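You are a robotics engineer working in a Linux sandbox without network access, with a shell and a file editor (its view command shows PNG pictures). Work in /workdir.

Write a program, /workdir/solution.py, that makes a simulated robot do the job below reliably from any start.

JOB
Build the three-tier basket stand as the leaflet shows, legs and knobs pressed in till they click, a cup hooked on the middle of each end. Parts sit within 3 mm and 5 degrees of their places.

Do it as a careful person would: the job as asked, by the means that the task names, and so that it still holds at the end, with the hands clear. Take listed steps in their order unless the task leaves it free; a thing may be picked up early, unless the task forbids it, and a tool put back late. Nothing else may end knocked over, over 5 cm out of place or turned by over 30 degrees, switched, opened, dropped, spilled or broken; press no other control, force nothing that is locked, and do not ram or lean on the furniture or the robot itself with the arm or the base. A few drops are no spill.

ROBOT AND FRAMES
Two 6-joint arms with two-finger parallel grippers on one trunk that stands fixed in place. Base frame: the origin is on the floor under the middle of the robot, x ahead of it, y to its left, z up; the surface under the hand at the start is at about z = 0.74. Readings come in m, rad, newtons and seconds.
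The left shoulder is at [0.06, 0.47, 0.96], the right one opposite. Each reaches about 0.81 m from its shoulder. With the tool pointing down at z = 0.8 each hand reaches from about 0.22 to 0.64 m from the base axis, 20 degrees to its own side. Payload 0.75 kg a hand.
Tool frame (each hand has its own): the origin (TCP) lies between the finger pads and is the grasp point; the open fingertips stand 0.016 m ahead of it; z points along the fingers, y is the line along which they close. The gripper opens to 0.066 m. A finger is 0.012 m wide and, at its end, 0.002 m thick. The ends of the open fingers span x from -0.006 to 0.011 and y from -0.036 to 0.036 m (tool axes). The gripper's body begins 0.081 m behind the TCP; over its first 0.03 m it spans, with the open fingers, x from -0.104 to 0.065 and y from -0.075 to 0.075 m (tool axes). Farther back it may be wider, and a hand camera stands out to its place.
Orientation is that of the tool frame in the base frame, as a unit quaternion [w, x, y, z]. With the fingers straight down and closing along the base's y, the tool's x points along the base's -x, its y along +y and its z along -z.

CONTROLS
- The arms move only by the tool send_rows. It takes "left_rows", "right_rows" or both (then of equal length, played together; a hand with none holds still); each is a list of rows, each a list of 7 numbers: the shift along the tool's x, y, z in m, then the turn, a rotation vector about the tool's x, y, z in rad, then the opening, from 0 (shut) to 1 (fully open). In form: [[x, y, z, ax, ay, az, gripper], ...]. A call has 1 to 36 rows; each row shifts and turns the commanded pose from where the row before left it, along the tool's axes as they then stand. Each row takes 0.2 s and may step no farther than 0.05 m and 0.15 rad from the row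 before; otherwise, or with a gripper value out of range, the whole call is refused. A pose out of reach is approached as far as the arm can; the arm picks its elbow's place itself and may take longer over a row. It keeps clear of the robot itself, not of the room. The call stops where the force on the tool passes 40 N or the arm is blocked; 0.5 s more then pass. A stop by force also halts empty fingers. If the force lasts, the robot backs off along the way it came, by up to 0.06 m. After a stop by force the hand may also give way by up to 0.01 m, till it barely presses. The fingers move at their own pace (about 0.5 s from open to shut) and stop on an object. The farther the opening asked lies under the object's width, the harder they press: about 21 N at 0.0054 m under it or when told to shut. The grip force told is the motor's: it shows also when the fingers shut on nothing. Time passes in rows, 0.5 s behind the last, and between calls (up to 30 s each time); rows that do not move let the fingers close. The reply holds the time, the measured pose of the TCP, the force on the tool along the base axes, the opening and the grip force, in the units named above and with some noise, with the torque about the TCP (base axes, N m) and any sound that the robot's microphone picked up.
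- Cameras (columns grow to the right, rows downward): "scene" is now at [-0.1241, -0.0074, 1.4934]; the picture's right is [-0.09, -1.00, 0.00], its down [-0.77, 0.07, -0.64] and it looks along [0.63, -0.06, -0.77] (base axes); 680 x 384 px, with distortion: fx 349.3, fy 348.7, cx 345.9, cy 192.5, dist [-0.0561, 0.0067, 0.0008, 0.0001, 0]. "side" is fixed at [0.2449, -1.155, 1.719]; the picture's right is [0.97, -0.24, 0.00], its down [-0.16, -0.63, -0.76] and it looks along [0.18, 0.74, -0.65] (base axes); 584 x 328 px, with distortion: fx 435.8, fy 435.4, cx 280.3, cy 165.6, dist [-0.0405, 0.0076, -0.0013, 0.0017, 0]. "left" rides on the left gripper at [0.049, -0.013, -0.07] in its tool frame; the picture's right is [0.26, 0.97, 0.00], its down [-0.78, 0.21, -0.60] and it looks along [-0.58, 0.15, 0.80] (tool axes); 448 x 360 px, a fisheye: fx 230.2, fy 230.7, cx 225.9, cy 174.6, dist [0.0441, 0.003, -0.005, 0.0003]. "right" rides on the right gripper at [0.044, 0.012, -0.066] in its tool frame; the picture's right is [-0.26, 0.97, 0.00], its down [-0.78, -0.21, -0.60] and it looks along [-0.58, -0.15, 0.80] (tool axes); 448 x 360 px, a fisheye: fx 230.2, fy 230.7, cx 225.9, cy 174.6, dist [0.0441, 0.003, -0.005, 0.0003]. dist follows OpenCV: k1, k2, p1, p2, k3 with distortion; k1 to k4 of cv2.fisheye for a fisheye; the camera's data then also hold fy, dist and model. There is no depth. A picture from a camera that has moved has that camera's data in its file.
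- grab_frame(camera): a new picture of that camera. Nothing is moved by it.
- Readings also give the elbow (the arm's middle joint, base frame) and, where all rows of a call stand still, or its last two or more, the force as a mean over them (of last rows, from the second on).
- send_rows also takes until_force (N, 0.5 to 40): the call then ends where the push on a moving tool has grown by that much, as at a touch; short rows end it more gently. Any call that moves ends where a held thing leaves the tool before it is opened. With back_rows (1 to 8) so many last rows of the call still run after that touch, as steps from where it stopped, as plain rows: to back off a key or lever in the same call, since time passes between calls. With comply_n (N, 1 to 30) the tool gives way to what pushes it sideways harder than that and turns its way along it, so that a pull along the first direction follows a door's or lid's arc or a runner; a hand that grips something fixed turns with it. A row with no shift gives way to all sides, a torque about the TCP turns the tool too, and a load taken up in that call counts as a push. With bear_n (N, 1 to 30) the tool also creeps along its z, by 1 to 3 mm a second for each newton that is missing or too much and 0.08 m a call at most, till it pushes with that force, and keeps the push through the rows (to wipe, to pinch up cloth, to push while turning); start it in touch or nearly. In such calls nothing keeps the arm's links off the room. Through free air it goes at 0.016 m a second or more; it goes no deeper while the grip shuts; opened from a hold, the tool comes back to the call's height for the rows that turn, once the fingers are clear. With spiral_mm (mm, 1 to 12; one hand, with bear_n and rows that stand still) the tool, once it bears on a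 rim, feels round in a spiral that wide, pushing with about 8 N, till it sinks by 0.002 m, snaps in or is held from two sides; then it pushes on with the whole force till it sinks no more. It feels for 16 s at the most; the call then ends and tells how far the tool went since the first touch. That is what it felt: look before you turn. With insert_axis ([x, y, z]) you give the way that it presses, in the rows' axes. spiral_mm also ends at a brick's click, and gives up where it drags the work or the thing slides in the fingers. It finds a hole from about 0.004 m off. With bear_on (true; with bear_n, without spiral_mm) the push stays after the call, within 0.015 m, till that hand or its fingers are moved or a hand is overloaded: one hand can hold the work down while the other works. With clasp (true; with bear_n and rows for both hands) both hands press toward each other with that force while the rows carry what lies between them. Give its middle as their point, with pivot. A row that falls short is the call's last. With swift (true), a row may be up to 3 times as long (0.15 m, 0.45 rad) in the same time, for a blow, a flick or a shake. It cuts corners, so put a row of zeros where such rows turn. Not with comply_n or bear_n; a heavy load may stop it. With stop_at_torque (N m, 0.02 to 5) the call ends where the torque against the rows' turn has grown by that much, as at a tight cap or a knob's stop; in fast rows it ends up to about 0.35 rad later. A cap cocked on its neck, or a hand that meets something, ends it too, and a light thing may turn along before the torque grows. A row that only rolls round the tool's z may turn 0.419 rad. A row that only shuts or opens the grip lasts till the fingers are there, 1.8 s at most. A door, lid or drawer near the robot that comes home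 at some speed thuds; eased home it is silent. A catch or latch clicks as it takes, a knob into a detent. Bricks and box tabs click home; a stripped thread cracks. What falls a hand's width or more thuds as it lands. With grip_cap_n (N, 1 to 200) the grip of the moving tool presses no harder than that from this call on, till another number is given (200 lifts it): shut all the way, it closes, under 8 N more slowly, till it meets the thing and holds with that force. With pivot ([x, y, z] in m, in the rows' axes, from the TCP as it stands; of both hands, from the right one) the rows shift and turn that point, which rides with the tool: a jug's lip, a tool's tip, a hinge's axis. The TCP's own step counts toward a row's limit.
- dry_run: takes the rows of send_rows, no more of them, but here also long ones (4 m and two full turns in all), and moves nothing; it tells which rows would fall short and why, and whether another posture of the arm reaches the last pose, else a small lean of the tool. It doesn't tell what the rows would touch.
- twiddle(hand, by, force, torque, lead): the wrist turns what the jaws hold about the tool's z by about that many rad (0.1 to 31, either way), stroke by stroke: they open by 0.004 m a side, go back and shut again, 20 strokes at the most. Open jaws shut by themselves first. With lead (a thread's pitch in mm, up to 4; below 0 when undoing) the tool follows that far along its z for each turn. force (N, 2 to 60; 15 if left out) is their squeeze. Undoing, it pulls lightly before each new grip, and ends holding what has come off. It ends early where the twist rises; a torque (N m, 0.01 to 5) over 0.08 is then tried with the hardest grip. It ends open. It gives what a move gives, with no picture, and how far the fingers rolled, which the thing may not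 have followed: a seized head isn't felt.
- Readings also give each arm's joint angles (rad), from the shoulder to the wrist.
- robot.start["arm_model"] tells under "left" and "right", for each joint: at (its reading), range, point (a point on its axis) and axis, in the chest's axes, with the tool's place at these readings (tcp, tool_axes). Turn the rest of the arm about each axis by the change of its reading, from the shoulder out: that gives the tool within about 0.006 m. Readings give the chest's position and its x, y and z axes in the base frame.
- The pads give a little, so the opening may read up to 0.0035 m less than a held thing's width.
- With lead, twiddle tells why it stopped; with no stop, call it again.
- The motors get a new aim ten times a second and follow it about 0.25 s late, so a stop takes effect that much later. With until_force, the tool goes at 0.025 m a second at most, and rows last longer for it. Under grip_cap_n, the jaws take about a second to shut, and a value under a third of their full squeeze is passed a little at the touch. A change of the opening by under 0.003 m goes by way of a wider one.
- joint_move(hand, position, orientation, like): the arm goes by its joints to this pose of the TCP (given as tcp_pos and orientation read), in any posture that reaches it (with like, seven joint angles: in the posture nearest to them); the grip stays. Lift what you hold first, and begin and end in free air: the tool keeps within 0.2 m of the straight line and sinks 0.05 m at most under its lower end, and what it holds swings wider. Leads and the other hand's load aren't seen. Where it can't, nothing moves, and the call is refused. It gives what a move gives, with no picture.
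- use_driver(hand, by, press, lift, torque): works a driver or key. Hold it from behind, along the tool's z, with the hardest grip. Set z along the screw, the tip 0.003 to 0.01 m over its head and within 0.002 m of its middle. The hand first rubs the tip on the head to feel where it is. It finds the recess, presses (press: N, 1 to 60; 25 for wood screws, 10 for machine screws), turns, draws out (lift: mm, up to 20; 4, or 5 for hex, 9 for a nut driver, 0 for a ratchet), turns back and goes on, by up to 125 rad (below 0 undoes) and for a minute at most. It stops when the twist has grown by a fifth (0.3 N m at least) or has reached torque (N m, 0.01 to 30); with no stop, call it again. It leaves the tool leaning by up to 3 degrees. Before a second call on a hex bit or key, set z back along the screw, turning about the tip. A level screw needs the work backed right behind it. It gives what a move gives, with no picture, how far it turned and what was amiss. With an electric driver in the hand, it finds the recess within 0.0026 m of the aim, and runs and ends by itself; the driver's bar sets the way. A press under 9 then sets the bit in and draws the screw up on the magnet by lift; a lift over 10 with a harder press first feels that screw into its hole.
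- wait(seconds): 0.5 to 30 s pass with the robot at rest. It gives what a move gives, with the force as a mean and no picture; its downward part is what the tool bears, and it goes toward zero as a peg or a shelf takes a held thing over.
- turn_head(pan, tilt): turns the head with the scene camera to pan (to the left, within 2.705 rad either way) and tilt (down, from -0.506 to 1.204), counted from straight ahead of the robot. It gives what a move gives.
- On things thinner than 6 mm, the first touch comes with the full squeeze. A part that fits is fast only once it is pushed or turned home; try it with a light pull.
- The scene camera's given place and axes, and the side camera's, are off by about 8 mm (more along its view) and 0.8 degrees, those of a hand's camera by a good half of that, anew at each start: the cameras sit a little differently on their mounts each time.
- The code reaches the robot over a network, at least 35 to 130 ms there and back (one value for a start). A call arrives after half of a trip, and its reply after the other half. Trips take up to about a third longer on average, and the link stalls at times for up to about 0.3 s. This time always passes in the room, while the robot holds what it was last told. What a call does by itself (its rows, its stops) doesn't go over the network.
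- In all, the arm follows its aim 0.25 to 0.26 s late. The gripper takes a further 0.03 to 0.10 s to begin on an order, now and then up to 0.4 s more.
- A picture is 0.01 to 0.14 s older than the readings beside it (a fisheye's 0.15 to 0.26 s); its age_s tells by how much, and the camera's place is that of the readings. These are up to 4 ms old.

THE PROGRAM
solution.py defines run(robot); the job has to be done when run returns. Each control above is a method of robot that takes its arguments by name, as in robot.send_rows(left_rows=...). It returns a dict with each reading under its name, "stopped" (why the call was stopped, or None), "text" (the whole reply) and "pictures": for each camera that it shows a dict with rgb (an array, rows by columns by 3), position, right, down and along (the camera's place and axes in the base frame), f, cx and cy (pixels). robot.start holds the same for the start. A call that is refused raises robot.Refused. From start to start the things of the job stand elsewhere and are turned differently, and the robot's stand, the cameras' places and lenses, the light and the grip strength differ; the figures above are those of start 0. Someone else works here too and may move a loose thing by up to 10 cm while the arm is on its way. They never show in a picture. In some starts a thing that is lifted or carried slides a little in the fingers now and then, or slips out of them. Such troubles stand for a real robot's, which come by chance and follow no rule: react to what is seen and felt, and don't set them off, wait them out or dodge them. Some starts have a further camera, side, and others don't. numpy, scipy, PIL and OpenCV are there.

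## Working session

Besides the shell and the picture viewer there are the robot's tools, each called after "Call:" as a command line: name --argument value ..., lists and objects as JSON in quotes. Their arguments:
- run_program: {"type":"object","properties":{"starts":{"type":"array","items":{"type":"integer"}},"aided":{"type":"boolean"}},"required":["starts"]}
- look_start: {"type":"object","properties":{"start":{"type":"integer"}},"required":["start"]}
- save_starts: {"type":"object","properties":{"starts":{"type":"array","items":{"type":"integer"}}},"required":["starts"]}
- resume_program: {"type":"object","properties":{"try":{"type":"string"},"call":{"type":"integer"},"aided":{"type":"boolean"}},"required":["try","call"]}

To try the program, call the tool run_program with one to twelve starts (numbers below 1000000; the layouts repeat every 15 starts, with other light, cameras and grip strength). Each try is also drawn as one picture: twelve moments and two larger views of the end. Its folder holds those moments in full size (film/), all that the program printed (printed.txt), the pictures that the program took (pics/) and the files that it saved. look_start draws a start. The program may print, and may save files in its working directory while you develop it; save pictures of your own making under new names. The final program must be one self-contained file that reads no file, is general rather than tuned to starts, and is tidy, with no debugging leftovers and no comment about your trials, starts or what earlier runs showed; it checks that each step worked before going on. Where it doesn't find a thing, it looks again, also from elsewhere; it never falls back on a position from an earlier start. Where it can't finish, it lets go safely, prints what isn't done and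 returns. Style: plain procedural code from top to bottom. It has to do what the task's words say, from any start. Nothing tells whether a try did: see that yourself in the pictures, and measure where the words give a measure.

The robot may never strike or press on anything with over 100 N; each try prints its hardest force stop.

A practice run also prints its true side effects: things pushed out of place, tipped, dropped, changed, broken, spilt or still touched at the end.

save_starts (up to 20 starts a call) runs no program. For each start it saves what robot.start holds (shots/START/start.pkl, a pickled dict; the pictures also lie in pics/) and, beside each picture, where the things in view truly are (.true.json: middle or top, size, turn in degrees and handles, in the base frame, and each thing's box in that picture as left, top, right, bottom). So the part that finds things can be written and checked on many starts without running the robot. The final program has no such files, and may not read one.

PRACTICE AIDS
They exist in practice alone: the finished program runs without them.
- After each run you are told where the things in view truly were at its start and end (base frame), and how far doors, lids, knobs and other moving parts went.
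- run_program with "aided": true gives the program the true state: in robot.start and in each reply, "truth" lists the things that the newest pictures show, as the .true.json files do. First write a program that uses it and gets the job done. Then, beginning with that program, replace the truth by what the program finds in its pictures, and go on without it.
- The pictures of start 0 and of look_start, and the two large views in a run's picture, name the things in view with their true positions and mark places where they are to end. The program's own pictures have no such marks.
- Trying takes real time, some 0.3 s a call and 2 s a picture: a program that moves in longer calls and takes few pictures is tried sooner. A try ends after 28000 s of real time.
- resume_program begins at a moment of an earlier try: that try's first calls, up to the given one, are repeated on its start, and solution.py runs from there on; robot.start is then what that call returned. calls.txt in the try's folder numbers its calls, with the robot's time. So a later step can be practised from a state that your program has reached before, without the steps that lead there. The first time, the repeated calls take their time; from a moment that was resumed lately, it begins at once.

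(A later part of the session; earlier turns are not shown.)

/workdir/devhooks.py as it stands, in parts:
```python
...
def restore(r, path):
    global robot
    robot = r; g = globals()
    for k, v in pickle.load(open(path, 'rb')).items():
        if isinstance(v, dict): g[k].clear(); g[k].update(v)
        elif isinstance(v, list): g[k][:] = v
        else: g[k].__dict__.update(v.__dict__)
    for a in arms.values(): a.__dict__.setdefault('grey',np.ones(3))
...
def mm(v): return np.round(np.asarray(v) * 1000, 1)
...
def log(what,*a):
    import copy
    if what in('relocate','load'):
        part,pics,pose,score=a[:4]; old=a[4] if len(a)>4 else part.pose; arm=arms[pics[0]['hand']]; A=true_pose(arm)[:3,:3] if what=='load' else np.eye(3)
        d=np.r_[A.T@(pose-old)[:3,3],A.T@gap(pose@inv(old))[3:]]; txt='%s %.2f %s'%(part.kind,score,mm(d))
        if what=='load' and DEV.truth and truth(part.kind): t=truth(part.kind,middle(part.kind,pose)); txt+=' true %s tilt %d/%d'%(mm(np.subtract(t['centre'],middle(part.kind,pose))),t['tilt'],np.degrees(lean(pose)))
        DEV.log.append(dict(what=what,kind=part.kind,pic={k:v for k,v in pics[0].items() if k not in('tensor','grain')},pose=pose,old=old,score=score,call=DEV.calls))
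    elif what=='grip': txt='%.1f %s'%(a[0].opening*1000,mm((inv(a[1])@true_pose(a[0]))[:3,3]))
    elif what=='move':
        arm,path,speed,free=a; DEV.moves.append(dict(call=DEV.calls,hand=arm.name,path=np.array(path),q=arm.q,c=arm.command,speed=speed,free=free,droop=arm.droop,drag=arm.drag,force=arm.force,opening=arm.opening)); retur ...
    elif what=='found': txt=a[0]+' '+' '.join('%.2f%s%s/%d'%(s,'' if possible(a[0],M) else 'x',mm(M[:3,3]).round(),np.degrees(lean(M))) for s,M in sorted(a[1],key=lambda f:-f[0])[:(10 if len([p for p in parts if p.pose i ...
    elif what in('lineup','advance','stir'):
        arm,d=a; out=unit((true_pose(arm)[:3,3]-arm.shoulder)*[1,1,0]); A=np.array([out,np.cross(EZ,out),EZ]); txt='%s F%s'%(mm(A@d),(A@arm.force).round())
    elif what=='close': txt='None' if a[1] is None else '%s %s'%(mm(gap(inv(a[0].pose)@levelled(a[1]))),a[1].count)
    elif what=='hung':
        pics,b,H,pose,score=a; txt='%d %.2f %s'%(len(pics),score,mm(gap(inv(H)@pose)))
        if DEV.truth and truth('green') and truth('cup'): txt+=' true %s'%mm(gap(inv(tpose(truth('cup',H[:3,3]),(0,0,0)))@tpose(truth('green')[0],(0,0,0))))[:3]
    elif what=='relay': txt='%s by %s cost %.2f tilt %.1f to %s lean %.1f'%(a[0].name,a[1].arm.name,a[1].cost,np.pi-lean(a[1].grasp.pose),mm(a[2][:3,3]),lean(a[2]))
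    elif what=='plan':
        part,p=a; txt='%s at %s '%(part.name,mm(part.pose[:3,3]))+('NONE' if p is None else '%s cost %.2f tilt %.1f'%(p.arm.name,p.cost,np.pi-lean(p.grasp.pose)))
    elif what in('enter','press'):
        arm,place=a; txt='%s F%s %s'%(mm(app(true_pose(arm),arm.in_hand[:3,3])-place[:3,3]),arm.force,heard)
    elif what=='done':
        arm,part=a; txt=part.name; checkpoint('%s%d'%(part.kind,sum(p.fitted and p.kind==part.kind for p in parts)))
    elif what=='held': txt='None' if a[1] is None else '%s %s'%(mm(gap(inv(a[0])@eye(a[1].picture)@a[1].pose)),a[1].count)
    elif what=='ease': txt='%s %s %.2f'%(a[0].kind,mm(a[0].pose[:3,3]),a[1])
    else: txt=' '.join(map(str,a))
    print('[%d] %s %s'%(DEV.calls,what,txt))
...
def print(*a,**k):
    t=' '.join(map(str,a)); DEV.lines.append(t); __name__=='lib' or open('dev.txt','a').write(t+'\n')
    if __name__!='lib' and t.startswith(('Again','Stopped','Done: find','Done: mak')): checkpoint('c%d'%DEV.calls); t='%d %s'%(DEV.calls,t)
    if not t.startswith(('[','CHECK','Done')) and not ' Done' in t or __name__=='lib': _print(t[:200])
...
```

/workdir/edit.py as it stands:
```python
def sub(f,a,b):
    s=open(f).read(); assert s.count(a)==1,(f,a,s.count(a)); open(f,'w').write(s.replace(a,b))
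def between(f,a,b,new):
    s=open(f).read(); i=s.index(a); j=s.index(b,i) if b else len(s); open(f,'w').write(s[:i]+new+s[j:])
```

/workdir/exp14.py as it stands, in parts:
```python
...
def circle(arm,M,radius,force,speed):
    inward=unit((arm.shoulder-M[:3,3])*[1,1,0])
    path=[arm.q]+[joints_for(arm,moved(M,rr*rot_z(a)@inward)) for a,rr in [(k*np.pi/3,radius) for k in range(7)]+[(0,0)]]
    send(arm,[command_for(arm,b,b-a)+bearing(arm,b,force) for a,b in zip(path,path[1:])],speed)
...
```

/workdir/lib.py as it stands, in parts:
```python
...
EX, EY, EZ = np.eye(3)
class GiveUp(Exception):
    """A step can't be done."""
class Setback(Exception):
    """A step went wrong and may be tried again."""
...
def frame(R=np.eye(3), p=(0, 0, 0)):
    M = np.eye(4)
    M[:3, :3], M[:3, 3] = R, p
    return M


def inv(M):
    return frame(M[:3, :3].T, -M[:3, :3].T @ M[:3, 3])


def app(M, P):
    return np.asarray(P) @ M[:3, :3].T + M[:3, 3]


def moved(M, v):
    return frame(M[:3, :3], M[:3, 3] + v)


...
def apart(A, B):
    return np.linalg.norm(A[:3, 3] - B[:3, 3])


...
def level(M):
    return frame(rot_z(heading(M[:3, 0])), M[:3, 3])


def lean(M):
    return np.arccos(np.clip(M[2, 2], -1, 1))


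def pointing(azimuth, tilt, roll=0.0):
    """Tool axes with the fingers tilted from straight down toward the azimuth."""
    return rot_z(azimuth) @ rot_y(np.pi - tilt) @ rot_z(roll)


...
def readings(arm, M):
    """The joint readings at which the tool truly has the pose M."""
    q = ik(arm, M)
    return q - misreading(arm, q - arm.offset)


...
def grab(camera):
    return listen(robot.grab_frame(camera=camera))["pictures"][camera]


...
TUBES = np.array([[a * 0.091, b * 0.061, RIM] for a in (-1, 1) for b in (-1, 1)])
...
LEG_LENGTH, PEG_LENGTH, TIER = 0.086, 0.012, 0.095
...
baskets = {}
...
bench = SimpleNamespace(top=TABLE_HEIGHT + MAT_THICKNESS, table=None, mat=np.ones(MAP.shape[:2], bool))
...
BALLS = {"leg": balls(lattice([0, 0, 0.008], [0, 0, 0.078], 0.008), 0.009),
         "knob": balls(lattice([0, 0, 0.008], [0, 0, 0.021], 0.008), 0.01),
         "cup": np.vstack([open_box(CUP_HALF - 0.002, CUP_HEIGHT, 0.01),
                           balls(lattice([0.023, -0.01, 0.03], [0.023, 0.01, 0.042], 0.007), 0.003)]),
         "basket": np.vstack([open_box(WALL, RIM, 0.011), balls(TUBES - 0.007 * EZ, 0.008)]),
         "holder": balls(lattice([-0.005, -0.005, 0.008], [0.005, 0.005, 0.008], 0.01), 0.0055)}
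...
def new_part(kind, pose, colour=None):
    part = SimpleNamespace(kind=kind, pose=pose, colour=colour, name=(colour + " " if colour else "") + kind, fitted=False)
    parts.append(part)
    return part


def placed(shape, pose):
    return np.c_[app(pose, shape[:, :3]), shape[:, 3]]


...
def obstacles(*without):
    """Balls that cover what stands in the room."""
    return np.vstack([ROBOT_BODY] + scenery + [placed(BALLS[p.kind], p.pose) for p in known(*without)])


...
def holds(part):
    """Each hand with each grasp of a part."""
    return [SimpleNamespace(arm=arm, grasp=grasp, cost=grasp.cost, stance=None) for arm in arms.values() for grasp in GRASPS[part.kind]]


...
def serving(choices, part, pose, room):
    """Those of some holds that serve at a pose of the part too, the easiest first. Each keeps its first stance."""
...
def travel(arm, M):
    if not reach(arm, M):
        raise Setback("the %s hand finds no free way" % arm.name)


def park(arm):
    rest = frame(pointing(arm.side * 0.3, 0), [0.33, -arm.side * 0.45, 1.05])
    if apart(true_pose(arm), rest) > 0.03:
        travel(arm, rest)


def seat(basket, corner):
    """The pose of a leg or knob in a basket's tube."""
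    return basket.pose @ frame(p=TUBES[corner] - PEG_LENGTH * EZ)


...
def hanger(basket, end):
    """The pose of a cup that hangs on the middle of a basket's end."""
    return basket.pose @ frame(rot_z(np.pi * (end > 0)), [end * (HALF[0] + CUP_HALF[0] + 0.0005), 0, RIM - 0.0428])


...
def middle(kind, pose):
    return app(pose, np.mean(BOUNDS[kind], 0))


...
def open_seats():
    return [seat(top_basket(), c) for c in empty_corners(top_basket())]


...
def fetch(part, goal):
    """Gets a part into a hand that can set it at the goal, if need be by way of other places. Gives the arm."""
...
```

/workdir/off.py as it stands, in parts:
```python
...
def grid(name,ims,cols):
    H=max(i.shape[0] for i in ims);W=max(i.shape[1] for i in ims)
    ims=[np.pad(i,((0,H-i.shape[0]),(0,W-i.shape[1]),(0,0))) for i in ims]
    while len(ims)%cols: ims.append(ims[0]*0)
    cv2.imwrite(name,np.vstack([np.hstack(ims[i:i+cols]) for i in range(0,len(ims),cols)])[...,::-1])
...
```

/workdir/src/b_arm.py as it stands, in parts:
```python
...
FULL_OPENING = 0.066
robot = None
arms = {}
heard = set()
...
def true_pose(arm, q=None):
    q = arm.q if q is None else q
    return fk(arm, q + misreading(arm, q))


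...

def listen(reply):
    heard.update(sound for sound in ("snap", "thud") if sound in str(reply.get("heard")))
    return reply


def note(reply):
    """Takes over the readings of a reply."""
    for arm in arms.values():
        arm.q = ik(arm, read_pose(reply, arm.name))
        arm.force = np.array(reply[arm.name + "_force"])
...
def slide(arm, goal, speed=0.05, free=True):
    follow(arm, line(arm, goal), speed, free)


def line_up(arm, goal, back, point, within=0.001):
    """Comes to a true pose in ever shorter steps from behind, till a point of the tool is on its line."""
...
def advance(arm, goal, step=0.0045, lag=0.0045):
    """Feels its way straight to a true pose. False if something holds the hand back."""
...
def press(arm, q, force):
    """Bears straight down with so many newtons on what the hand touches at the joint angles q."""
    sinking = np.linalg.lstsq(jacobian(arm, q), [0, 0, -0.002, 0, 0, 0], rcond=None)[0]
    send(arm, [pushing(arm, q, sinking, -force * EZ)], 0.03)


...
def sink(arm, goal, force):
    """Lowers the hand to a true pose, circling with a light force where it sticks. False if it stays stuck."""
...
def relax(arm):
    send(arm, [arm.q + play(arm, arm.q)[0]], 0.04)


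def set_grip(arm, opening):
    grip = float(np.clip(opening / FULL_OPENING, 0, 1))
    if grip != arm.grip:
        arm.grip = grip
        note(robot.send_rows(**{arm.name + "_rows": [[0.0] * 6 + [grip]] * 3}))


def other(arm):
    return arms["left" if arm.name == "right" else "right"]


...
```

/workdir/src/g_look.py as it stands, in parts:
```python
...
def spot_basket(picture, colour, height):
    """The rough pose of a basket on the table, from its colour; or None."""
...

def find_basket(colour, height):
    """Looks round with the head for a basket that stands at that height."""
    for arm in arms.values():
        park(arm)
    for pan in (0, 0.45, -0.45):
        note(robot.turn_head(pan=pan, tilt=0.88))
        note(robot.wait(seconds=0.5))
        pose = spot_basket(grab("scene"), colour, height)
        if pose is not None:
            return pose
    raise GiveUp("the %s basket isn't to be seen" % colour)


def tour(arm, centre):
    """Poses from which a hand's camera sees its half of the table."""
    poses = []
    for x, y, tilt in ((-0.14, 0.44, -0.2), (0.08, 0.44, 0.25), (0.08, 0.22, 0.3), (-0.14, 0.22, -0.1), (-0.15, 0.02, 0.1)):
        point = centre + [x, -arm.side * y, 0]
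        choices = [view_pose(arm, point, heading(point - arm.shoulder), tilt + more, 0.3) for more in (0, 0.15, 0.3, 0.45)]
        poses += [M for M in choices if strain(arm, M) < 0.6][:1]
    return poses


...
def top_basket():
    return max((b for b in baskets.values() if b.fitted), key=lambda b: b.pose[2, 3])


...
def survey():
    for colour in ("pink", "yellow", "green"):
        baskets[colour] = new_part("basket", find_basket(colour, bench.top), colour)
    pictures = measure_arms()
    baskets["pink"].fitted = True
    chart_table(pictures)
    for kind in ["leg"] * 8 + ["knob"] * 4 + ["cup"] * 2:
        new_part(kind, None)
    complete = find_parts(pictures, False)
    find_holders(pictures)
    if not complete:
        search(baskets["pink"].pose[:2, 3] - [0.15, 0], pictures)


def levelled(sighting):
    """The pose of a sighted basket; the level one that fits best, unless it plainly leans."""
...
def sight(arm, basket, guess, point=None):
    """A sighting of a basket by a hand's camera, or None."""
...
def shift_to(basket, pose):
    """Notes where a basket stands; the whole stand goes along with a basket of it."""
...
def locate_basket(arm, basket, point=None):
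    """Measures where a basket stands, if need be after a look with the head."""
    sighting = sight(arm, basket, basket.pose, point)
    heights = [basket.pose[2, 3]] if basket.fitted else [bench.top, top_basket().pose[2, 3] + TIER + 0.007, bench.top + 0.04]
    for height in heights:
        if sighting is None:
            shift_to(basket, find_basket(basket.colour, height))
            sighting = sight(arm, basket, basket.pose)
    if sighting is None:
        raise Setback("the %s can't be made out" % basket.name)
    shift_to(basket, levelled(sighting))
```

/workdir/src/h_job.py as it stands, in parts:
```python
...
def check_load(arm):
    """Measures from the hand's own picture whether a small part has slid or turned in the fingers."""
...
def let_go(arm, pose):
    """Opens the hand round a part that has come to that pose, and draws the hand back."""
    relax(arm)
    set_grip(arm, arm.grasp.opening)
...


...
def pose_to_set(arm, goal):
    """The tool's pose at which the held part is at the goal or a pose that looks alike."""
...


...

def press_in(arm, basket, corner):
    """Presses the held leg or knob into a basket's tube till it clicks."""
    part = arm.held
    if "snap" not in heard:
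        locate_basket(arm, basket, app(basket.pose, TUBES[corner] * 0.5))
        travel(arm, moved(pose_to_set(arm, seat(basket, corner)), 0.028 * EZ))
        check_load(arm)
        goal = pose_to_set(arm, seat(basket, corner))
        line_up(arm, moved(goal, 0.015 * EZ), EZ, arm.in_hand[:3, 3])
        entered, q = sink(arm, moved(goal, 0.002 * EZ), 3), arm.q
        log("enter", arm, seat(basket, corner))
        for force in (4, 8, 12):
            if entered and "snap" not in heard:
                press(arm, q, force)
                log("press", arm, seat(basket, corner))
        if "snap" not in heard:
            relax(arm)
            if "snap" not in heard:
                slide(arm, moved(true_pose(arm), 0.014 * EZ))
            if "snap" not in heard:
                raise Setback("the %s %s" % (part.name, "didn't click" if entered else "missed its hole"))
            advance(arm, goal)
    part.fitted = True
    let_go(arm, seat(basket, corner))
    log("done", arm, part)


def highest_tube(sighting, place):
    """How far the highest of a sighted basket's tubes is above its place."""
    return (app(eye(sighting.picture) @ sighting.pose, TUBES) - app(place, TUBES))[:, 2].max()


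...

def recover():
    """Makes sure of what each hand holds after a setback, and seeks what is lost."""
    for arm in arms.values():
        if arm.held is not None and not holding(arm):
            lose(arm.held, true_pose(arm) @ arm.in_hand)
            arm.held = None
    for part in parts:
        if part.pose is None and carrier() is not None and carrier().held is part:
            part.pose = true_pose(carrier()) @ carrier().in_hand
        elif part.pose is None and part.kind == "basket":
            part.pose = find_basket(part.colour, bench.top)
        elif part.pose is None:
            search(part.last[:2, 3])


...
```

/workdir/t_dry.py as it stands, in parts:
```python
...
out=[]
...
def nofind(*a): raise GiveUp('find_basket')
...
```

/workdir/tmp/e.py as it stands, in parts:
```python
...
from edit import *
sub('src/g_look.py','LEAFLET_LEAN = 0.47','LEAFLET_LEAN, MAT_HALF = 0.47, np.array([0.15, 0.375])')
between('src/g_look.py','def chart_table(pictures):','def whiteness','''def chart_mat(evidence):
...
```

```bash
cd /workdir; cat t_mc.py; cat off.py; sed -n 1,60p src/a_geometry.py
```

```text
from t_dry import *
import t_dry
kind=sys.argv[1]; rng=np.random.default_rng(int(sys.argv[2])); bad=[]
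def trial(s,k):
    restore(None,'runs/032_start%d/ck_%s.pkl'%(s,{'knob':'basket3','cup':'knob4','leg':'basket2'}[kind])); out.clear()
    for a in arms.values(): a.held=None; a.q=readings(a,frame(pointing(a.side*0.3,0),[0.33,-a.side*0.45,1.05]))
    part=rng.choice([p for p in parts if p.kind==kind and not p.fitted]); old=part.pose; room=obstacles(part)
    while True:
        xy=old[:2,3]+rng.uniform(.03,.1)*rot_z(rng.uniform(0,7))[:2,0]
        R=rot_z(rng.uniform(0,7))@(np.eye(3) if kind=='cup' and len(sys.argv)<5 else FALLEN[kind][rng.integers(4) if kind=='cup' else 0])
        pose=resting(kind,R,xy,ground(xy)); own=placed(BALLS[kind],pose)
        if bench.table[map_cell(xy)] and xy[0]>.26 and floor_under(xy)==ground(xy) and (np.linalg.norm(own[:,None,:3]-room[:,:3],axis=2)-own[:,None,3]-room[:,3]).min()>0.001: break
    part.pose=pose; b=baskets['yellow' if kind=='leg' else 'green']
    goal=min([hanger(b,e) for e in(-1,1)] if kind=='cup' else [seat(b,c) for c in range(4)],key=lambda g:apart(g,old)); t=time.time()
    try: fetch(part,goal); res='ok'
    except (GiveUp,Setback) as e:
        res='FAIL '+str(e)[:25]+' takings %d'%len(serving(holds(part),part,pose,room)); bad.append((s,pose,[p is part for p in parts].index(True)))
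    near=(np.linalg.norm(own[:,None,:3]-room[:,:3],axis=2)-own[:,None,3]-room[:,3]).min()
    if res!='ok' or time.time()-t>30: print(s,mm(xy).round(),'yaw %.1f gap %.0f'%(heading(R[:,2]),near*1000),res,' '.join(out),'%.0fs'%(time.time()-t),flush=True)
n=int(sys.argv[3])
for k in range(n): trial([15,16,18,19,20,21,22,23,24,25][k%10],k)
print('failed',len(bad),'of',n); pickle.dump(bad,open('tmp/bad_%s%s.pkl'%(kind,sys.argv[2]),'wb'))
import lib,pickle,glob,json
from lib import *
del print
def folder(n): return sorted(glob.glob(f'/workdir/runs/02[234]_start{n}'))[0]
def load(n):
    f=folder(n); restore(None,f+'/ck_cal.pkl'); return pickle.load(open(f+'/pics.pkl','rb'))
def alltruth(pics):
    T={}
    for p in pics:
        for t in p['truth'] or []: T[(t['name'],tuple(t['centre']))]=t
    return list(T.values())
def grid(name,ims,cols):
    H=max(i.shape[0] for i in ims);W=max(i.shape[1] for i in ims)
    ims=[np.pad(i,((0,H-i.shape[0]),(0,W-i.shape[1]),(0,0))) for i in ims]
    while len(ims)%cols: ims.append(ims[0]*0)
    cv2.imwrite(name,np.vstack([np.hstack(ims[i:i+cols]) for i in range(0,len(ims),cols)])[...,::-1])
def best_views(pics,kind,pose,things,count=6):
    c=app(pose,np.mean(BOUNDS[kind],0))
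    return sorted([p for p in pics if in_sight(p,c[None],things)[0]],key=lambda p:np.linalg.norm(eye(p)[:3,3]-c))[:count]
def aligned_truth(pics):
    T=alltruth(pics); a=np.array([b.pose[:2,3] for c,b in baskets.items() if c!='pink']); b=np.array([[t for t in T if c in t['name']][0]['centre'][:2] for c in baskets if c!='pink'])
    W=frame(rot_z(heading(a[1]-a[0])-heading(b[1]-b[0]))); W[:2,3]=a.mean(0)-app(W,np.r_[b.mean(0),0])[:2]; W[2,3]=baskets['pink'].pose[2,3]-0.749
    out=[]
    for t in T:
        k=[k for k in SHAPES if k in t['name']]
        if k: out.append((k[0],app(W,t['centre']),t))
    return out
def surveys():
    out=[folder(n) for n in range(15)]
    for f in sorted(glob.glob('/workdir/runs/03[24-9]_start*')+glob.glob('/workdir/runs/0[4-9]?_start*')):
        if os.path.exists(f+'/pics.pkl') and os.path.exists(f+'/dev.txt') and open(f+'/dev.txt').read(400).count('found leg'): out.append(f)
    return out
def load_survey(f):
    import re
    if os.path.exists(f+'/ck_cal.pkl'): restore(None,f+'/ck_cal.pkl'); pics=pickle.load(open(f+'/pics.pkl','rb'))
    else:
        t=open(f+'/dev.txt').read(); c=int(re.search(r'\[(\d+)\] found leg',t).group(1)); restore(None,f+'/ck_%s.pkl'%re.search(r'CHECKPOINT (\S+)',t).group(1))
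        pics=[p for p in pickle.load(open(f+'/pics.pkl','rb')) if p['call']<=c]
    parts[:]=[]; [setattr(a,"grey",np.ones(3)) for a in arms.values()]
    for c,b in baskets.items(): parts.append(b)
    scenery.clear(); bench.mat=np.ones(MAP.shape[:2],bool); baskets['pink'].fitted=True
    for a in arms.values(): a.grey=mat_colour([p for p in pics if p["hand"]==a.name])
    return [balanced(p,arms[p["hand"]].grey) for p in pics]
"""Builds the three-tier basket stand: legs, yellow basket, legs, green basket, knobs, cups."""
import itertools
from types import SimpleNamespace

import cv2
import numpy as np
from scipy.optimize import linear_sum_assignment
from scipy.spatial import ConvexHull
from scipy.spatial.transform import Rotation

# ---------------------------------------------------------------- geometry

EX, EY, EZ = np.eye(3)


class GiveUp(Exception):
    """A step can't be done."""


class Setback(Exception):
    """A step went wrong and may be tried again."""


def rot(v):
    return cv2.Rodrigues(np.asarray(v, float))[0]


def rot_y(a):
    c, s = np.cos(a), np.sin(a)
    return np.array([[c, 0, s], [0, 1, 0], [-s, 0, c]])


def rot_z(a):
    c, s = np.cos(a), np.sin(a)
    return np.array([[c, -s, 0], [s, c, 0], [0, 0, 1]])


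def frame(R=np.eye(3), p=(0, 0, 0)):
    M = np.eye(4)
    M[:3, :3], M[:3, 3] = R, p
    return M


def inv(M):
    return frame(M[:3, :3].T, -M[:3, :3].T @ M[:3, 3])


def app(M, P):
    return np.asarray(P) @ M[:3, :3].T + M[:3, 3]


def moved(M, v):
    return frame(M[:3, :3], M[:3, 3] + v)


def shift(x):
    """The frame of six numbers: a step and a rotation vector."""
    return frame(rot(x[3:6]), x[:3])
```

```bash
cd /workdir; grep -n -B22 -A12 "pop" runs/040_start42/dev.txt | cut -c1-200; grep -ho "HEARD [^S]*" runs/0[34]*/dev.txt | sort | uniq -c
```

```text
362-[559] lineup [-0.6  1.   2.2] F[1. 0. 2.]
363-[560] lineup [-0.1 -0.5  1.5] F[-3. -1.  2.]
364-[561] advance [0.2 0.2 0.7] F[-3. -1.  1.]
365-[562] advance [ 0.7  0.  -0.2] F[-3. -0.  2.]
366-[563] advance [-0.4  0.6 -1.4] F[-4. -0.  1.]
367-[564] advance [ 0.1 -0.6 -0.3] F[-1.  0.  1.]
368-[565] grip 18.0 [-0.9  1.   0.6]
369-[567] load knob 0.45 [-0.3  0.3 -1.6  0.1  0.2 -0.1] true [ 3.1 -3.4 -0.3] tilt 0/1
370-[571] load knob 0.38 [-1.   0.1 -1.   0.1  0.2 -0.1] true [ 2.7 -2.4 -0.6] tilt 1/0
371-[572] lineup [-0.4 -0.7  0. ] F[ 8. -1.  2.]
372-[573] lineup [ 0.6 -0.8 -1.5] F[-1.  0.  1.]
373-[574] lineup [-0.3 -2.3 -0.2] F[ 5.  0. -1.]
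374-[575] lineup [-0.5 -0.9  0.9] F[ 7. -0. -0.]
375-[576] advance [-0.2  0.1 -0.2] F[2. 0. 1.]
376-[577] advance [-0.3 -0.1  2.3] F[ 2. -1.  2.]
377-[578] advance [-0.1 -0.4  3.2] F[-0.  0.  1.]
378-[579] advance [ 0.4 -0.1 -1.7] F[4. 0. 4.]
379-[580] advance [ 0.  -0.2  0.9] F[2. 1. 2.]
380-[580] enter [ 0.  -0.2  2.9] F[ 1.5 -0.7  2. ] set()
381-[581] press [-0.1 -0.2  2.8] F[ 3.8 -2.9  5.2] set()
382-[582] send_rows HEARD snap STOPPED None
383-[582] press [-0.3  0.8  2.3] F[ 2.3 -2.4  7.8] {'snap'}
384:[583] send_rows HEARD pop STOPPED None
385-CHECKPOINT knob1 call 585 t 1030.2 cpu 134
386-[585] done knob
387-[585] plan knob at [ 441.8 -244.   749. ] right cost 1.06 tilt 0.7
388-[588] relocate knob 0.64 [ 0.5 -0.8  0.   0.  -0.  -0. ]
389-[589] lineup [-2.  -0.2 -0.1] F[-3.  1.  1.]
390-[590] lineup [-0.1  0.4  0.3] F[-2.  0.  2.]
391-[591] advance [-0.1 -0.3  0.6] F[-1.  1.  1.]
392-[592] advance [-2.3  0.3 -1.5] F[-4.  1.  2.]
393-[593] advance [ 0.8  1.2 -1. ] F[-2. -1.  1.]
394-[594] advance [-0.9 -0.6  0.7] F[-3.  1.  1.]
395-[595] grip 18.0 [-0.2 -0.   0.1]
396-[597] load knob 0.61 [-0.4  0.1 -0.6 -0.1  0.2  0. ] true [ 1.3 -1.5 -0.1] tilt 1/0
      7 HEARD None 
      1 HEARD pop 
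    365 HEARD snap 
     11 HEARD thud 
      1 HEARD thud, thud, thud 
```

```bash
cd /workdir; for s in 42 44; do echo == $s; grep -n "knob\|enter\|press\|grip\|stir\|Again\|DROP" runs/040_start$s/dev.txt | awk -F: '{print}' | sed -n '/done green/,$p' | cut -d: -f2- | grep -B9 -A12 "didn't click" | cut -c1-150 | head -42; done; grep -c "didn't click" runs/03[24]*/dev.txt | grep -v ":0"
```

```text
== 42
== 44
```

```bash
cd /workdir; for s in 42 44; do echo == $s; grep "knob\|enter\|press\|grip\|stir\|Again\|DROP" runs/040_start$s/dev.txt | grep -B7 -A10 "didn't click" | cut -c1-130 | head -34; done
```

```text
== 42
[479] grip 18.4 [ 2.8 -0.6  0.2]
[481] load knob 0.44 [-1.2  0.2 -1.3 -0.3 -0.1  0.3] true [ 3.  -2.5 -0.1] tilt 0/0
[485] load knob 0.45 [-1.8  0.2 -0.4 -0.1  0.3  0. ] true [ 1.9 -1.8  0.4] tilt 0/0
[492] enter [ 0.4 -0.3  2.9] F[3.8 4.1 1.4] set()
[493] press [0.5 0.3 2.6] F[1.2 0.8 6.4] set()
[494] press [-0.6 -0.3  2.5] F[-1.5 -1.   7.6] set()
[495] press [-0.5 -0.3  2.3] F[ 0.2 -0.5 12.2] set()
Again, since the knob didn't click.
[501] load knob 0.45 [-0.9  0.3 -0.8 -0.1  0.3 -0. ] true [ 1.6 -1.3  0.6] tilt 0/0
[508] enter [ 0.3 -0.6  3.7] F[-5.8 -4.7 -2.4] set()
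[509] press [-0.7 -0.8  2.5] F[0.  1.3 2.4] set()
[510] press [-0.7 -0.8  2.3] F[1.  1.1 6.3] set()
[511] press [-0.7 -0.8  2.1] F[-1.7 -1.4  8.9] set()
Again, since the knob didn't click.
[517] load knob 0.52 [-1.3  0.1  0.  -0.1  0.3  0.1] true [ 1.5 -2.   0.2] tilt 1/0
[524] enter [-0.1  0.5  3.2] F[-0.1  0.4  1.1] set()
[525] press [-0.   0.2  2.2] F[1.2 1.7 4.9] set()
[526] press [-0.   0.2  2.1] F[1.8 2.1 8.1] set()
[527] press [-0.1  0.1  2. ] F[ 5.   4.8 13.3] set()
Again, since the knob didn't click.
[531] load knob 0.54 [-1.  -0.1 -1.1  0.   0.1 -0. ] true [ 3.9 -2.2 -0.8] tilt 1/0
[547] found knob 0.76[453. 104. 748.]/1 0.76[454. 104. 748.]/0 0.59x[388. -96. 749.]/0 0.29[ 538. -163.  942.]/0
[555] found knob 0.71[453. 104. 749.]/0 0.71[453. 104. 749.]/0 0.33[454. 103. 780.]/176
[555] plan knob at [453.1 104.3 749. ] left cost 1.23 tilt 0.8
[558] relocate knob 0.53 [ 0.2 -0.7 -0.1 -0.   0.   0. ]
[565] grip 18.0 [-0.9  1.   0.6]
[567] load knob 0.45 [-0.3  0.3 -1.6  0.1  0.2 -0.1] true [ 3.1 -3.4 -0.3] tilt 0/1
[571] load knob 0.38 [-1.   0.1 -1.   0.1  0.2 -0.1] true [ 2.7 -2.4 -0.6] tilt 1/0
[580] enter [ 0.  -0.2  2.9] F[ 1.5 -0.7  2. ] set()
[581] press [-0.1 -0.2  2.8] F[ 3.8 -2.9  5.2] set()
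== 44
[419] load knob 0.55 [-0.8  0.2  0.7 -0.   0.1  0.1] true [ 0.  -1.  -1.2] tilt 0/0
[423] load knob 0.60 [-1.   0.4  1.8  0.1  0.2  0.1] true [-0.9 -0.2 -1.1] tilt 0/0
[431] stir [-2.1  1.3 -4. ] F[-8.  0. -1.]
[432] enter [0.1 2.  3.1] F[-0.2  0.4  0.1] set()
[433] press [-0.5  2.8  0.9] F[ 5.4 -5.5  3.4] set()
[434] press [-1.1  4.7  0.7] F[ 0.7 -0.2  4.5] set()
[435] press [-1.2  4.5  0.6] F[ 1.8 -2.   8.7] set()
Again, since the knob didn't click.
[441] load knob 0.54 [-0.6  0.2  0.9  0.1  0.2  0. ] true [ 0.1 -0.9 -1.4] tilt 0/0
[448] stir [-0.7  1.4 -7.2] F[-4.  1. -1.]
[450] enter [ 0.9 -0.   4.9] F[ 5.4 -5.1  1.2] set()
[451] press [0.1 2.5 1.8] F[-4.9  5.2 -0.1] set()
[452] press [0.7 1.9 1.6] F[-2.1  1.5  5.1] set()
[453] press [1.1 1.8 1.5] F[ 2.3 -2.9 11.5] set()
Again, since the knob didn't click.
[459] load knob 0.54 [-0.4  0.4  1.2  0.1  0.2  0. ] true [-0.3 -1.1 -1.1] tilt 0/0
[467] stir [-2.6  1.4 -0.5] F[-7. -0. -2.]
[471] stir [-2.   2.1  0.3] F[-9.  1. -1.]
[474] stir [-2.   2.7  2.5] F[-8.  1. -1.]
[476] enter [ 1.9  3.2 10. ] F[0.3 1.8 2.5] set()
Again, since the knob missed its hole.
[480] load knob 0.54 [ 0.3  0.1  0.1 -0.1  0.3  0.2] true [ 0.4 -1.9 -0.5] tilt 1/0
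[496] found knob 0.77[498.  36. 750.]/1 0.77[498.  36. 750.]/0 0.53x[ 312. -239.  747.]/0 0.18x[ 317. -228.  739.]/0
[504] found knob 0.75[498.  36. 749.]/0 0.74[498.  36. 749.]/0 0.37[497.  35. 781.]/176
[504] plan knob at [497.5  36.  749.2] left cost 1.27 tilt 0.8
```

```bash
cd /workdir; cat t_dry.py; cat dry.sh; cat build.py; sed -n 60,100p src/a_geometry.py
```

```text
# dry planning of the whole job, no robot
import sys,time
from off import *
L=lib
def follow(arm,path,speed=0,free=True): arm.q=np.array(path[-1])
def set_grip(arm,o): arm.opening=o if o else getattr(arm,'want',0)
def look(arm,point,**k):
    for M in views(arm,point,**k):
        if reach(arm,M): return True
    raise Setback('no view')
def sight(arm,b,guess,point=None):
    look(arm,middle('basket',guess) if point is None else point); return SimpleNamespace(picture=dict(eye=np.eye(4)),pose=guess,cov=np.eye(6)*1e-8,count=[99,1,9])
_grip=L.grip
def grip(part,hold,planned): hold.arm.want=hold.grasp.width; _grip(part,hold,planned)
def press(*a): heard.add('snap')
flip=[0]
def see_hung(cup,b,end):
    point=app(b.pose,[end*.08,0,RIM]); arm=min(arms.values(),key=lambda a:np.linalg.norm(true_pose(a)[:3,3]-point))
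    look(arm,point,square_to=.5*b.pose[:3,1],flattest=.75); flip[0]^=1; return .003*flip[0]
out=[]
def log(w,*a):
    if w=='plan': out.append('%s:%s'%(a[0].kind[0],'-' if a[1] is None else '%s%.1f/%.1f'%(a[1].arm.name[0].upper(),a[1].cost,np.pi-lean(a[1].grasp.pose))))
    if w=='relay': out.append('>%s%.1f%s'%(a[1].arm.name[0].upper(),a[1].cost,(a[2][:3,3]*100).round().astype(int)))
for k,v in dict(learn_play=lambda *a:None,follow=follow,set_grip=set_grip,sight=sight,grip=grip,press=press,see_hung=see_hung,log=log,snap=lambda a:None,relocate=lambda *a:True,check_load=lambda a:None,relax=lambda a:None,see_basket=lambda *a:None,print=lambda t:t.startswith('Done') or out.append('\n   '+t+'\n')).items(): setattr(L,k,v)
L.begin=lambda r:None; del STEPS[0]
def nofind(*a): raise GiveUp('find_basket')
L.find_basket=nofind
def search(*a):
    for p in parts:
        if p.pose is None: p.pose=p.last
L.search=search
def dry(n,change=None):
    restore(None,folder(n)+'/ck_parts.pkl'); out.clear(); t=time.time()
    for a in arms.values(): a.held=None
    baskets['pink'].fitted=True
    if change: change()
    L._run(SimpleNamespace(Refused=OSError)); print(n,'%.0fs'%(time.time()-t),' '.join(out),flush=True)
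if __name__=='__main__':
    for n in map(int,sys.argv[1:]): dry(n)
python3 t_dry.py 9 0 1 2 3 4 5 6 > tmp/s1.txt 2>&1 & python3 t_dry.py 7 8 10 11 12 13 14 > tmp/s2.txt 2>&1; wait; cat tmp/s1.txt tmp/s2.txt | grep -v '^ *$' | awk '!s[$0]++' | cut -c1-320 | tail -50
import sys,glob
parts=[open(f).read().rstrip('\n')+'\n' for f in sorted(glob.glob('/workdir/src/*.py'))]
dev=open('/workdir/devhooks.py').read()
open('/workdir/lib.py','w').write('\n\n'.join(parts+[dev]))
if len(sys.argv)>1: parts+=[dev,open(sys.argv[1]).read()]
open('/workdir/solution.py','w').write('\n\n'.join(parts))

def gap(M):
    return np.r_[M[:3, 3], Rotation.from_matrix(M[:3, :3]).as_rotvec()]


def apart(A, B):
    return np.linalg.norm(A[:3, 3] - B[:3, 3])


def unit(v):
    return v / (np.linalg.norm(v, axis=-1, keepdims=True) + 1e-12)


def heading(v):
    return np.arctan2(v[1], v[0])


def level(M):
    return frame(rot_z(heading(M[:3, 0])), M[:3, 3])


def lean(M):
    return np.arccos(np.clip(M[2, 2], -1, 1))


def pointing(azimuth, tilt, roll=0.0):
    """Tool axes with the fingers tilted from straight down toward the azimuth."""
    return rot_z(azimuth) @ rot_y(np.pi - tilt) @ rot_z(roll)


def fit(f, x, loose, rounds=6, soft=2.5):
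    """Robust least squares. f gives residuals in sigmas, loose the sigmas of x about zero."""
    x = np.array(x, float)
    prior = np.diag(1 / np.asarray(loose, float) ** 2)
    for _ in range(rounds):
        r = f(x)
        J = np.array([(f(x + e) - r) / 1e-6 for e in np.eye(len(x)) * 1e-6]).T
        w = 1 / (1 + (r / soft) ** 2)
        H = J.T @ (J * w[:, None]) + prior
        x -= np.linalg.solve(H, J.T @ (w * r) + prior @ x)
    return x, np.linalg.inv(H), f(x)
```

```bash
cd /workdir; cat > tmp/e1.py <<'EOF'
from edit import *
sub('src/b_arm.py','''def listen(reply):
    heard.update(sound for sound in ("snap", "thud") if sound in str(reply.get("heard")))
    return reply
''','''def listen(reply):
    """Notes whether the last thing heard of a catch was that it snapped in or popped out."""
    for sound in str(reply.get("heard")).split(","):
        if "snap" in sound:
            heard.add("snap")
        elif "pop" in sound:
            heard.discard("snap")
    return reply
''')
between('src/h_job.py','def press_in(arm, basket, corner):','def highest_tube(','''def press_home(arm):
    """Bears down ever harder on the held part. True if it has clicked."""
    q = arm.q
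    for force in (4, 8, 12):
        if "snap" not in heard:
            press(arm, q, force)
            log("press", arm, true_pose(arm, q) @ arm.in_hand)
    if "snap" not in heard:
        relax(arm)
    return "snap" in heard


def grip_higher(arm):
    """Takes hold anew of a part that stands in a tube, so that it straightens and the fingertips clear the rim."""
    pose = true_pose(arm) @ arm.in_hand
    set_grip(arm, arm.opening + 0.008)
    slide(arm, moved(true_pose(arm), 0.003 * EZ), free=False)
    set_grip(arm, 0)
    arm.in_hand = arm.gripped = inv(true_pose(arm)) @ pose
    log("regrip", arm.opening)


def press_in(arm, basket, corner):
    """Presses the held leg or knob into a basket's tube till it clicks."""
    part = arm.held
    if "snap" not in heard:
        locate_basket(arm, basket, app(basket.pose, TUBES[corner] * 0.5))
        travel(arm, moved(pose_to_set(arm, seat(basket, corner)), 0.028 * EZ))
        check_load(arm)
        goal = pose_to_set(arm, seat(basket, corner))
        line_up(arm, moved(goal, 0.015 * EZ), EZ, arm.in_hand[:3, 3])
        entered = sink(arm, moved(goal, 0.002 * EZ), 3)
        log("enter", arm, seat(basket, corner))
        if not entered:
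            relax(arm)
        elif not press_home(arm):
            grip_higher(arm)
            press_home(arm)
        if "snap" not in heard:
            slide(arm, moved(true_pose(arm), 0.014 * EZ))
            if "snap" not in heard:
                raise Setback("the %s %s" % (part.name, "didn't click" if entered else "missed its hole"))
            advance(arm, goal)
    part.fitted = True
    let_go(arm, seat(basket, corner))
    if "snap" not in heard:
        part.fitted = False
        raise Setback("the %s has come loose" % part.name)
    log("done", arm, part)


''')
between('src/g_look.py','def find_basket(colour, height):','def tour(','''def find_basket(colour, heights):
    """Looks round with the head for a basket. Gives its rough pose for each of the heights at which it could stand."""
    for arm in arms.values():
        park(arm)
    for pan in (0, 0.45, -0.45):
        note(robot.turn_head(pan=pan, tilt=0.88))
        note(robot.wait(seconds=0.5))
        picture = grab("scene")
        poses = [pose for pose in (spot_basket(picture, colour, height) for height in heights) if pose is not None]
        if poses:
            return poses
    return []


''')
sub('src/g_look.py','''        baskets[colour] = new_part("basket", find_basket(colour, bench.top), colour)
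''','''        poses = find_basket(colour, [bench.top]) or find_basket(colour, [bench.top + 0.02, bench.top - 0.02])
        if not poses:
            raise GiveUp("the %s basket isn't to be seen" % colour)
        baskets[colour] = new_part("basket", poses[0], colour)
''')
between('src/g_look.py','''    for height in heights:
        if sighting is None:
            shift_to(basket, find_basket''','''    if sighting is None:
        raise Setback("the %s can't be made out" % basket.name)
    shift_to(basket, levelled(sighting))''','''    for pose in find_basket(basket.colour, heights) if sighting is None else ():
        shift_to(basket, pose)
        sighting = sight(arm, basket, basket.pose)
        if sighting is not None:
            break
''')
sub('src/h_job.py','''            part.pose = find_basket(part.colour, bench.top)
''','''            find_dropped(part)
''')
sub('src/h_job.py','''def recover():
''','''def find_dropped(basket):
    """Finds a basket that has slipped out of the hand, onto the legs or the table."""
    on_legs = moved(top_basket().pose, TIER * EZ)
    below = moved(level(basket.last), (bench.top - basket.last[2, 3]) * EZ)
    basket.pose = on_legs if np.linalg.norm((on_legs - below)[:2, 3]) < 0.02 else below
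    arm = min(arms.values(), key=lambda a: np.linalg.norm(a.shoulder - basket.pose[:3, 3]))
    park(other(arm))
    set_grip(arm, FULL_OPENING)
    locate_basket(arm, basket)


def recover():
''')
EOF
cat edit.py; python3 tmp/e1.py || PYTHONPATH=. python3 tmp/e1.py; grep -n "thud" src/*.py; tail -22 src/g_look.py; grep -n "log(" src/*.py | wc -l;  grep -n -B1 "log(" src/*.py | grep -A1 ":$"
```

```text
def sub(f,a,b):
    s=open(f).read(); assert s.count(a)==1,(f,a,s.count(a)); open(f,'w').write(s.replace(a,b))
def between(f,a,b,new):
    s=open(f).read(); i=s.index(a); j=s.index(b,i) if b else len(s); open(f,'w').write(s[:i]+new+s[j:])

def shift_to(basket, pose):
    """Notes where a basket stands; the whole stand goes along with a basket of it."""
    if pose[:3, 0] @ basket.pose[:3, 0] < 0:
        pose = pose @ frame(rot_z(np.pi))
    change = (level(pose) if basket.fitted else pose) @ inv(basket.pose)
    for part in [p for p in parts if p.fitted] if basket.fitted else [basket]:
        part.pose = change @ part.pose


def locate_basket(arm, basket, point=None):
    """Measures where a basket stands, if need be after a look with the head."""
    sighting = sight(arm, basket, basket.pose, point)
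    heights = [basket.pose[2, 3]] if basket.fitted else [bench.top, top_basket().pose[2, 3] + TIER + 0.007, bench.top + 0.04]
    for pose in find_basket(basket.colour, heights) if sighting is None else ():
        shift_to(basket, pose)
        sighting = sight(arm, basket, basket.pose)
        if sighting is not None:
            break
    if sighting is None:
        raise Setback("the %s can't be made out" % basket.name)
    shift_to(basket, levelled(sighting))
29
src/f_small.py-83-    if "tensor" not in picture:
src/f_small.py:84:        image = cv2.GaussianBlur(np.log(picture["rgb"] + np.float32(25)), (0, 0), 0.8)
--
src/h_job.py-216-        if arm is None:
src/h_job.py:217:            log("plan", part, direct[0] if direct else None)
```

```bash
cd /workdir; cat > tmp/e2.py <<'EOF'
from edit import *
sub('src/h_job.py','''        if arm is None:
            log("plan", part, direct[0] if direct else None)
''','''        log("plan", part, direct[0] if direct else None, arm)
''')
sub('devhooks.py','''        part,p=a; txt=''','''        if a[2] is not None: return
        part,p=a[:2]; txt=''')
sub('t_dry.py',"if w=='plan':","if w=='plan' and a[2] is None:")
sub('t_dry.py',"def nofind(*a): raise GiveUp('find_basket')","def nofind(*a): return []")
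EOF
PYTHONPATH=. python3 tmp/e2.py
cat > build.py <<'EOF'
import sys,glob,re
parts=[open(f).read().rstrip('\n')+'\n' for f in sorted(glob.glob('/workdir/src/*.py'))]
dev=open('/workdir/devhooks.py').read()
open('/workdir/lib.py','w').write('\n\n'.join(parts+[dev]))
if len(sys.argv)>1: parts+=[dev,open(sys.argv[1]).read()]
else: parts=[re.sub(r'(?m)^ +log\(.*\n','',p) for p in parts]
open('/workdir/solution.py','w').write('\n\n'.join(parts))
EOF
python3 build.py; grep -c "log(" solution.py; python3 -c "import solution"; 
cat > t_fall.py <<'EOF'
from t_dry import *
CASES=[('040_start41',277),('040_start47',185),('040_start48',339),('040_start50',218),('040_start43',648),('040_start44',648)]
for f,c in CASES:
    restore(None,'runs/%s/ck_c%d.pkl'%(f,c)); out.clear()
    for a in arms.values(): a.held=None; a.q=readings(a,frame(pointing(a.side*0.3,0),[0.33,-a.side*0.45,1.05]))
    for part in [p for p in parts if not p.fitted and p.kind!='holder' and lean(p.pose)>.4]:
        b=top_basket(); room=obstacles(part); t=time.time()
        goals=[hanger(b,e) for e in(-1,1) if all(apart(p.pose,hanger(b,e))>.03 for p in parts if p.fitted)] if part.kind=='cup' else open_seats()
        goal=min(goals,key=lambda g:apart(g,part.pose)); own=placed(BALLS[part.kind],part.pose)
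        near=(np.linalg.norm(own[:,None,:3]-room[:,:3],axis=2)-own[:,None,3]-room[:,3]).min()
        print(f,part.kind,mm(middle(part.kind,part.pose)),'R',(part.pose[:3,:3].T*100).round().astype(int).tolist(),'gap %.0f'%(near*1000),'pink',mm(baskets['pink'].pose[:3,3]),'takings',len(serving(holds(part),part,part.pose,room)),'settings',len(serving(holds(part),part,goal,room)))
        try: fetch(part,goal); res='ok'
        except (GiveUp,Setback) as e: res='FAIL '+str(e)
        print('   ',res,' '.join(out),'%.0fs'%(time.time()-t),flush=True)
EOF
python3 t_fall.py
```

```text
1
040_start41 leg [626.7 149.3 754. ] R [[20, -1, -98], [-98, 3, -20], [3, 100, 0]] gap -2 pink [ 503.  -108.3  751.1] takings 0 settings 26
    FAIL no hand can bring the leg to its place l:- 0s
040_start47 leg [472.5 -72.  764.2] R [[-18, 23, -96], [70, -65, -28], [-69, -72, -4]] gap -4 pink [ 509.9 -108.9  750.3] takings 0 settings 32
    FAIL no hand can bring the leg to its place l:- 0s
040_start48 leg [528.   76.6 758.6] R [[-1, 7, -100], [30, 95, 6], [95, -30, -3]] gap 1 pink [505.7 -61.9 748.9] takings 0 settings 36
    FAIL no hand can bring the leg to its place l:- 0s
040_start50 leg [406.6 -61.4 756.4] R [[-2, 2, -100], [96, 29, -1], [29, -96, -2]] gap -4 pink [494.9  -1.2 747.3] takings 0 settings 29
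    FAIL no hand can bring the leg to its place l:- 0s
040_start43 cup [ 549.7 -308.6  772.5] R [[84, -29, -47], [-32, -95, 2], [-45, 13, -88]] gap 1 pink [462.8 -72.1 748.5] takings 1 settings 22
    FAIL no hand can bring the cup to its place c:- 1s
040_start44 cup [650.3 204.6 759.7] R [[7, -22, -97], [99, 14, 4], [13, -97, 23]] gap 2 pink [ 507.7 -103.4  749.7] takings 1 settings 13
    FAIL no hand can bring the cup to its place c:- 0s
```

```bash
cd /workdir; cat > t_top.py <<'EOF'
from t_dry import *
def top(part,w=.13,s=1300):
    c=middle(part.kind,part.pose); im=np.full((int(2*w*s),int(2*w*s),3),255,np.uint8)
    uv=lambda P:(int((c[1]-P[1]+w)*s),int((c[0]-P[0]+w)*s))
    room=obstacles(part)
    for b in room[np.argsort(room[:,2])]:
        h=np.clip((b[2]-.74)/.2,0,1); cv2.circle(im,uv(b),max(1,int(b[3]*s)),(int(200*(1-h)),int(200*(1-h)),int(80+175*h)),-1)
    for k,b in enumerate(placed(BALLS[part.kind],part.pose)): cv2.circle(im,uv(b),max(1,int(b[3]*s)),(255,0,0) if k else (0,160,0),1 if k else -1)
    return im
if __name__=='__main__':
    ims=[]
    for f,c in [('040_start41',277),('040_start47',185),('040_start48',339),('040_start50',218),('040_start43',648),('040_start44',648)]:
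        restore(None,'runs/%s/ck_c%d.pkl'%(f,c))
        for part in [p for p in parts if not p.fitted and p.kind!='holder' and lean(p.pose)>.4]: ims.append(top(part))
    grid('tmp/top.png',ims,3)
EOF
python3 t_top.py
```

```text
(no output)
```

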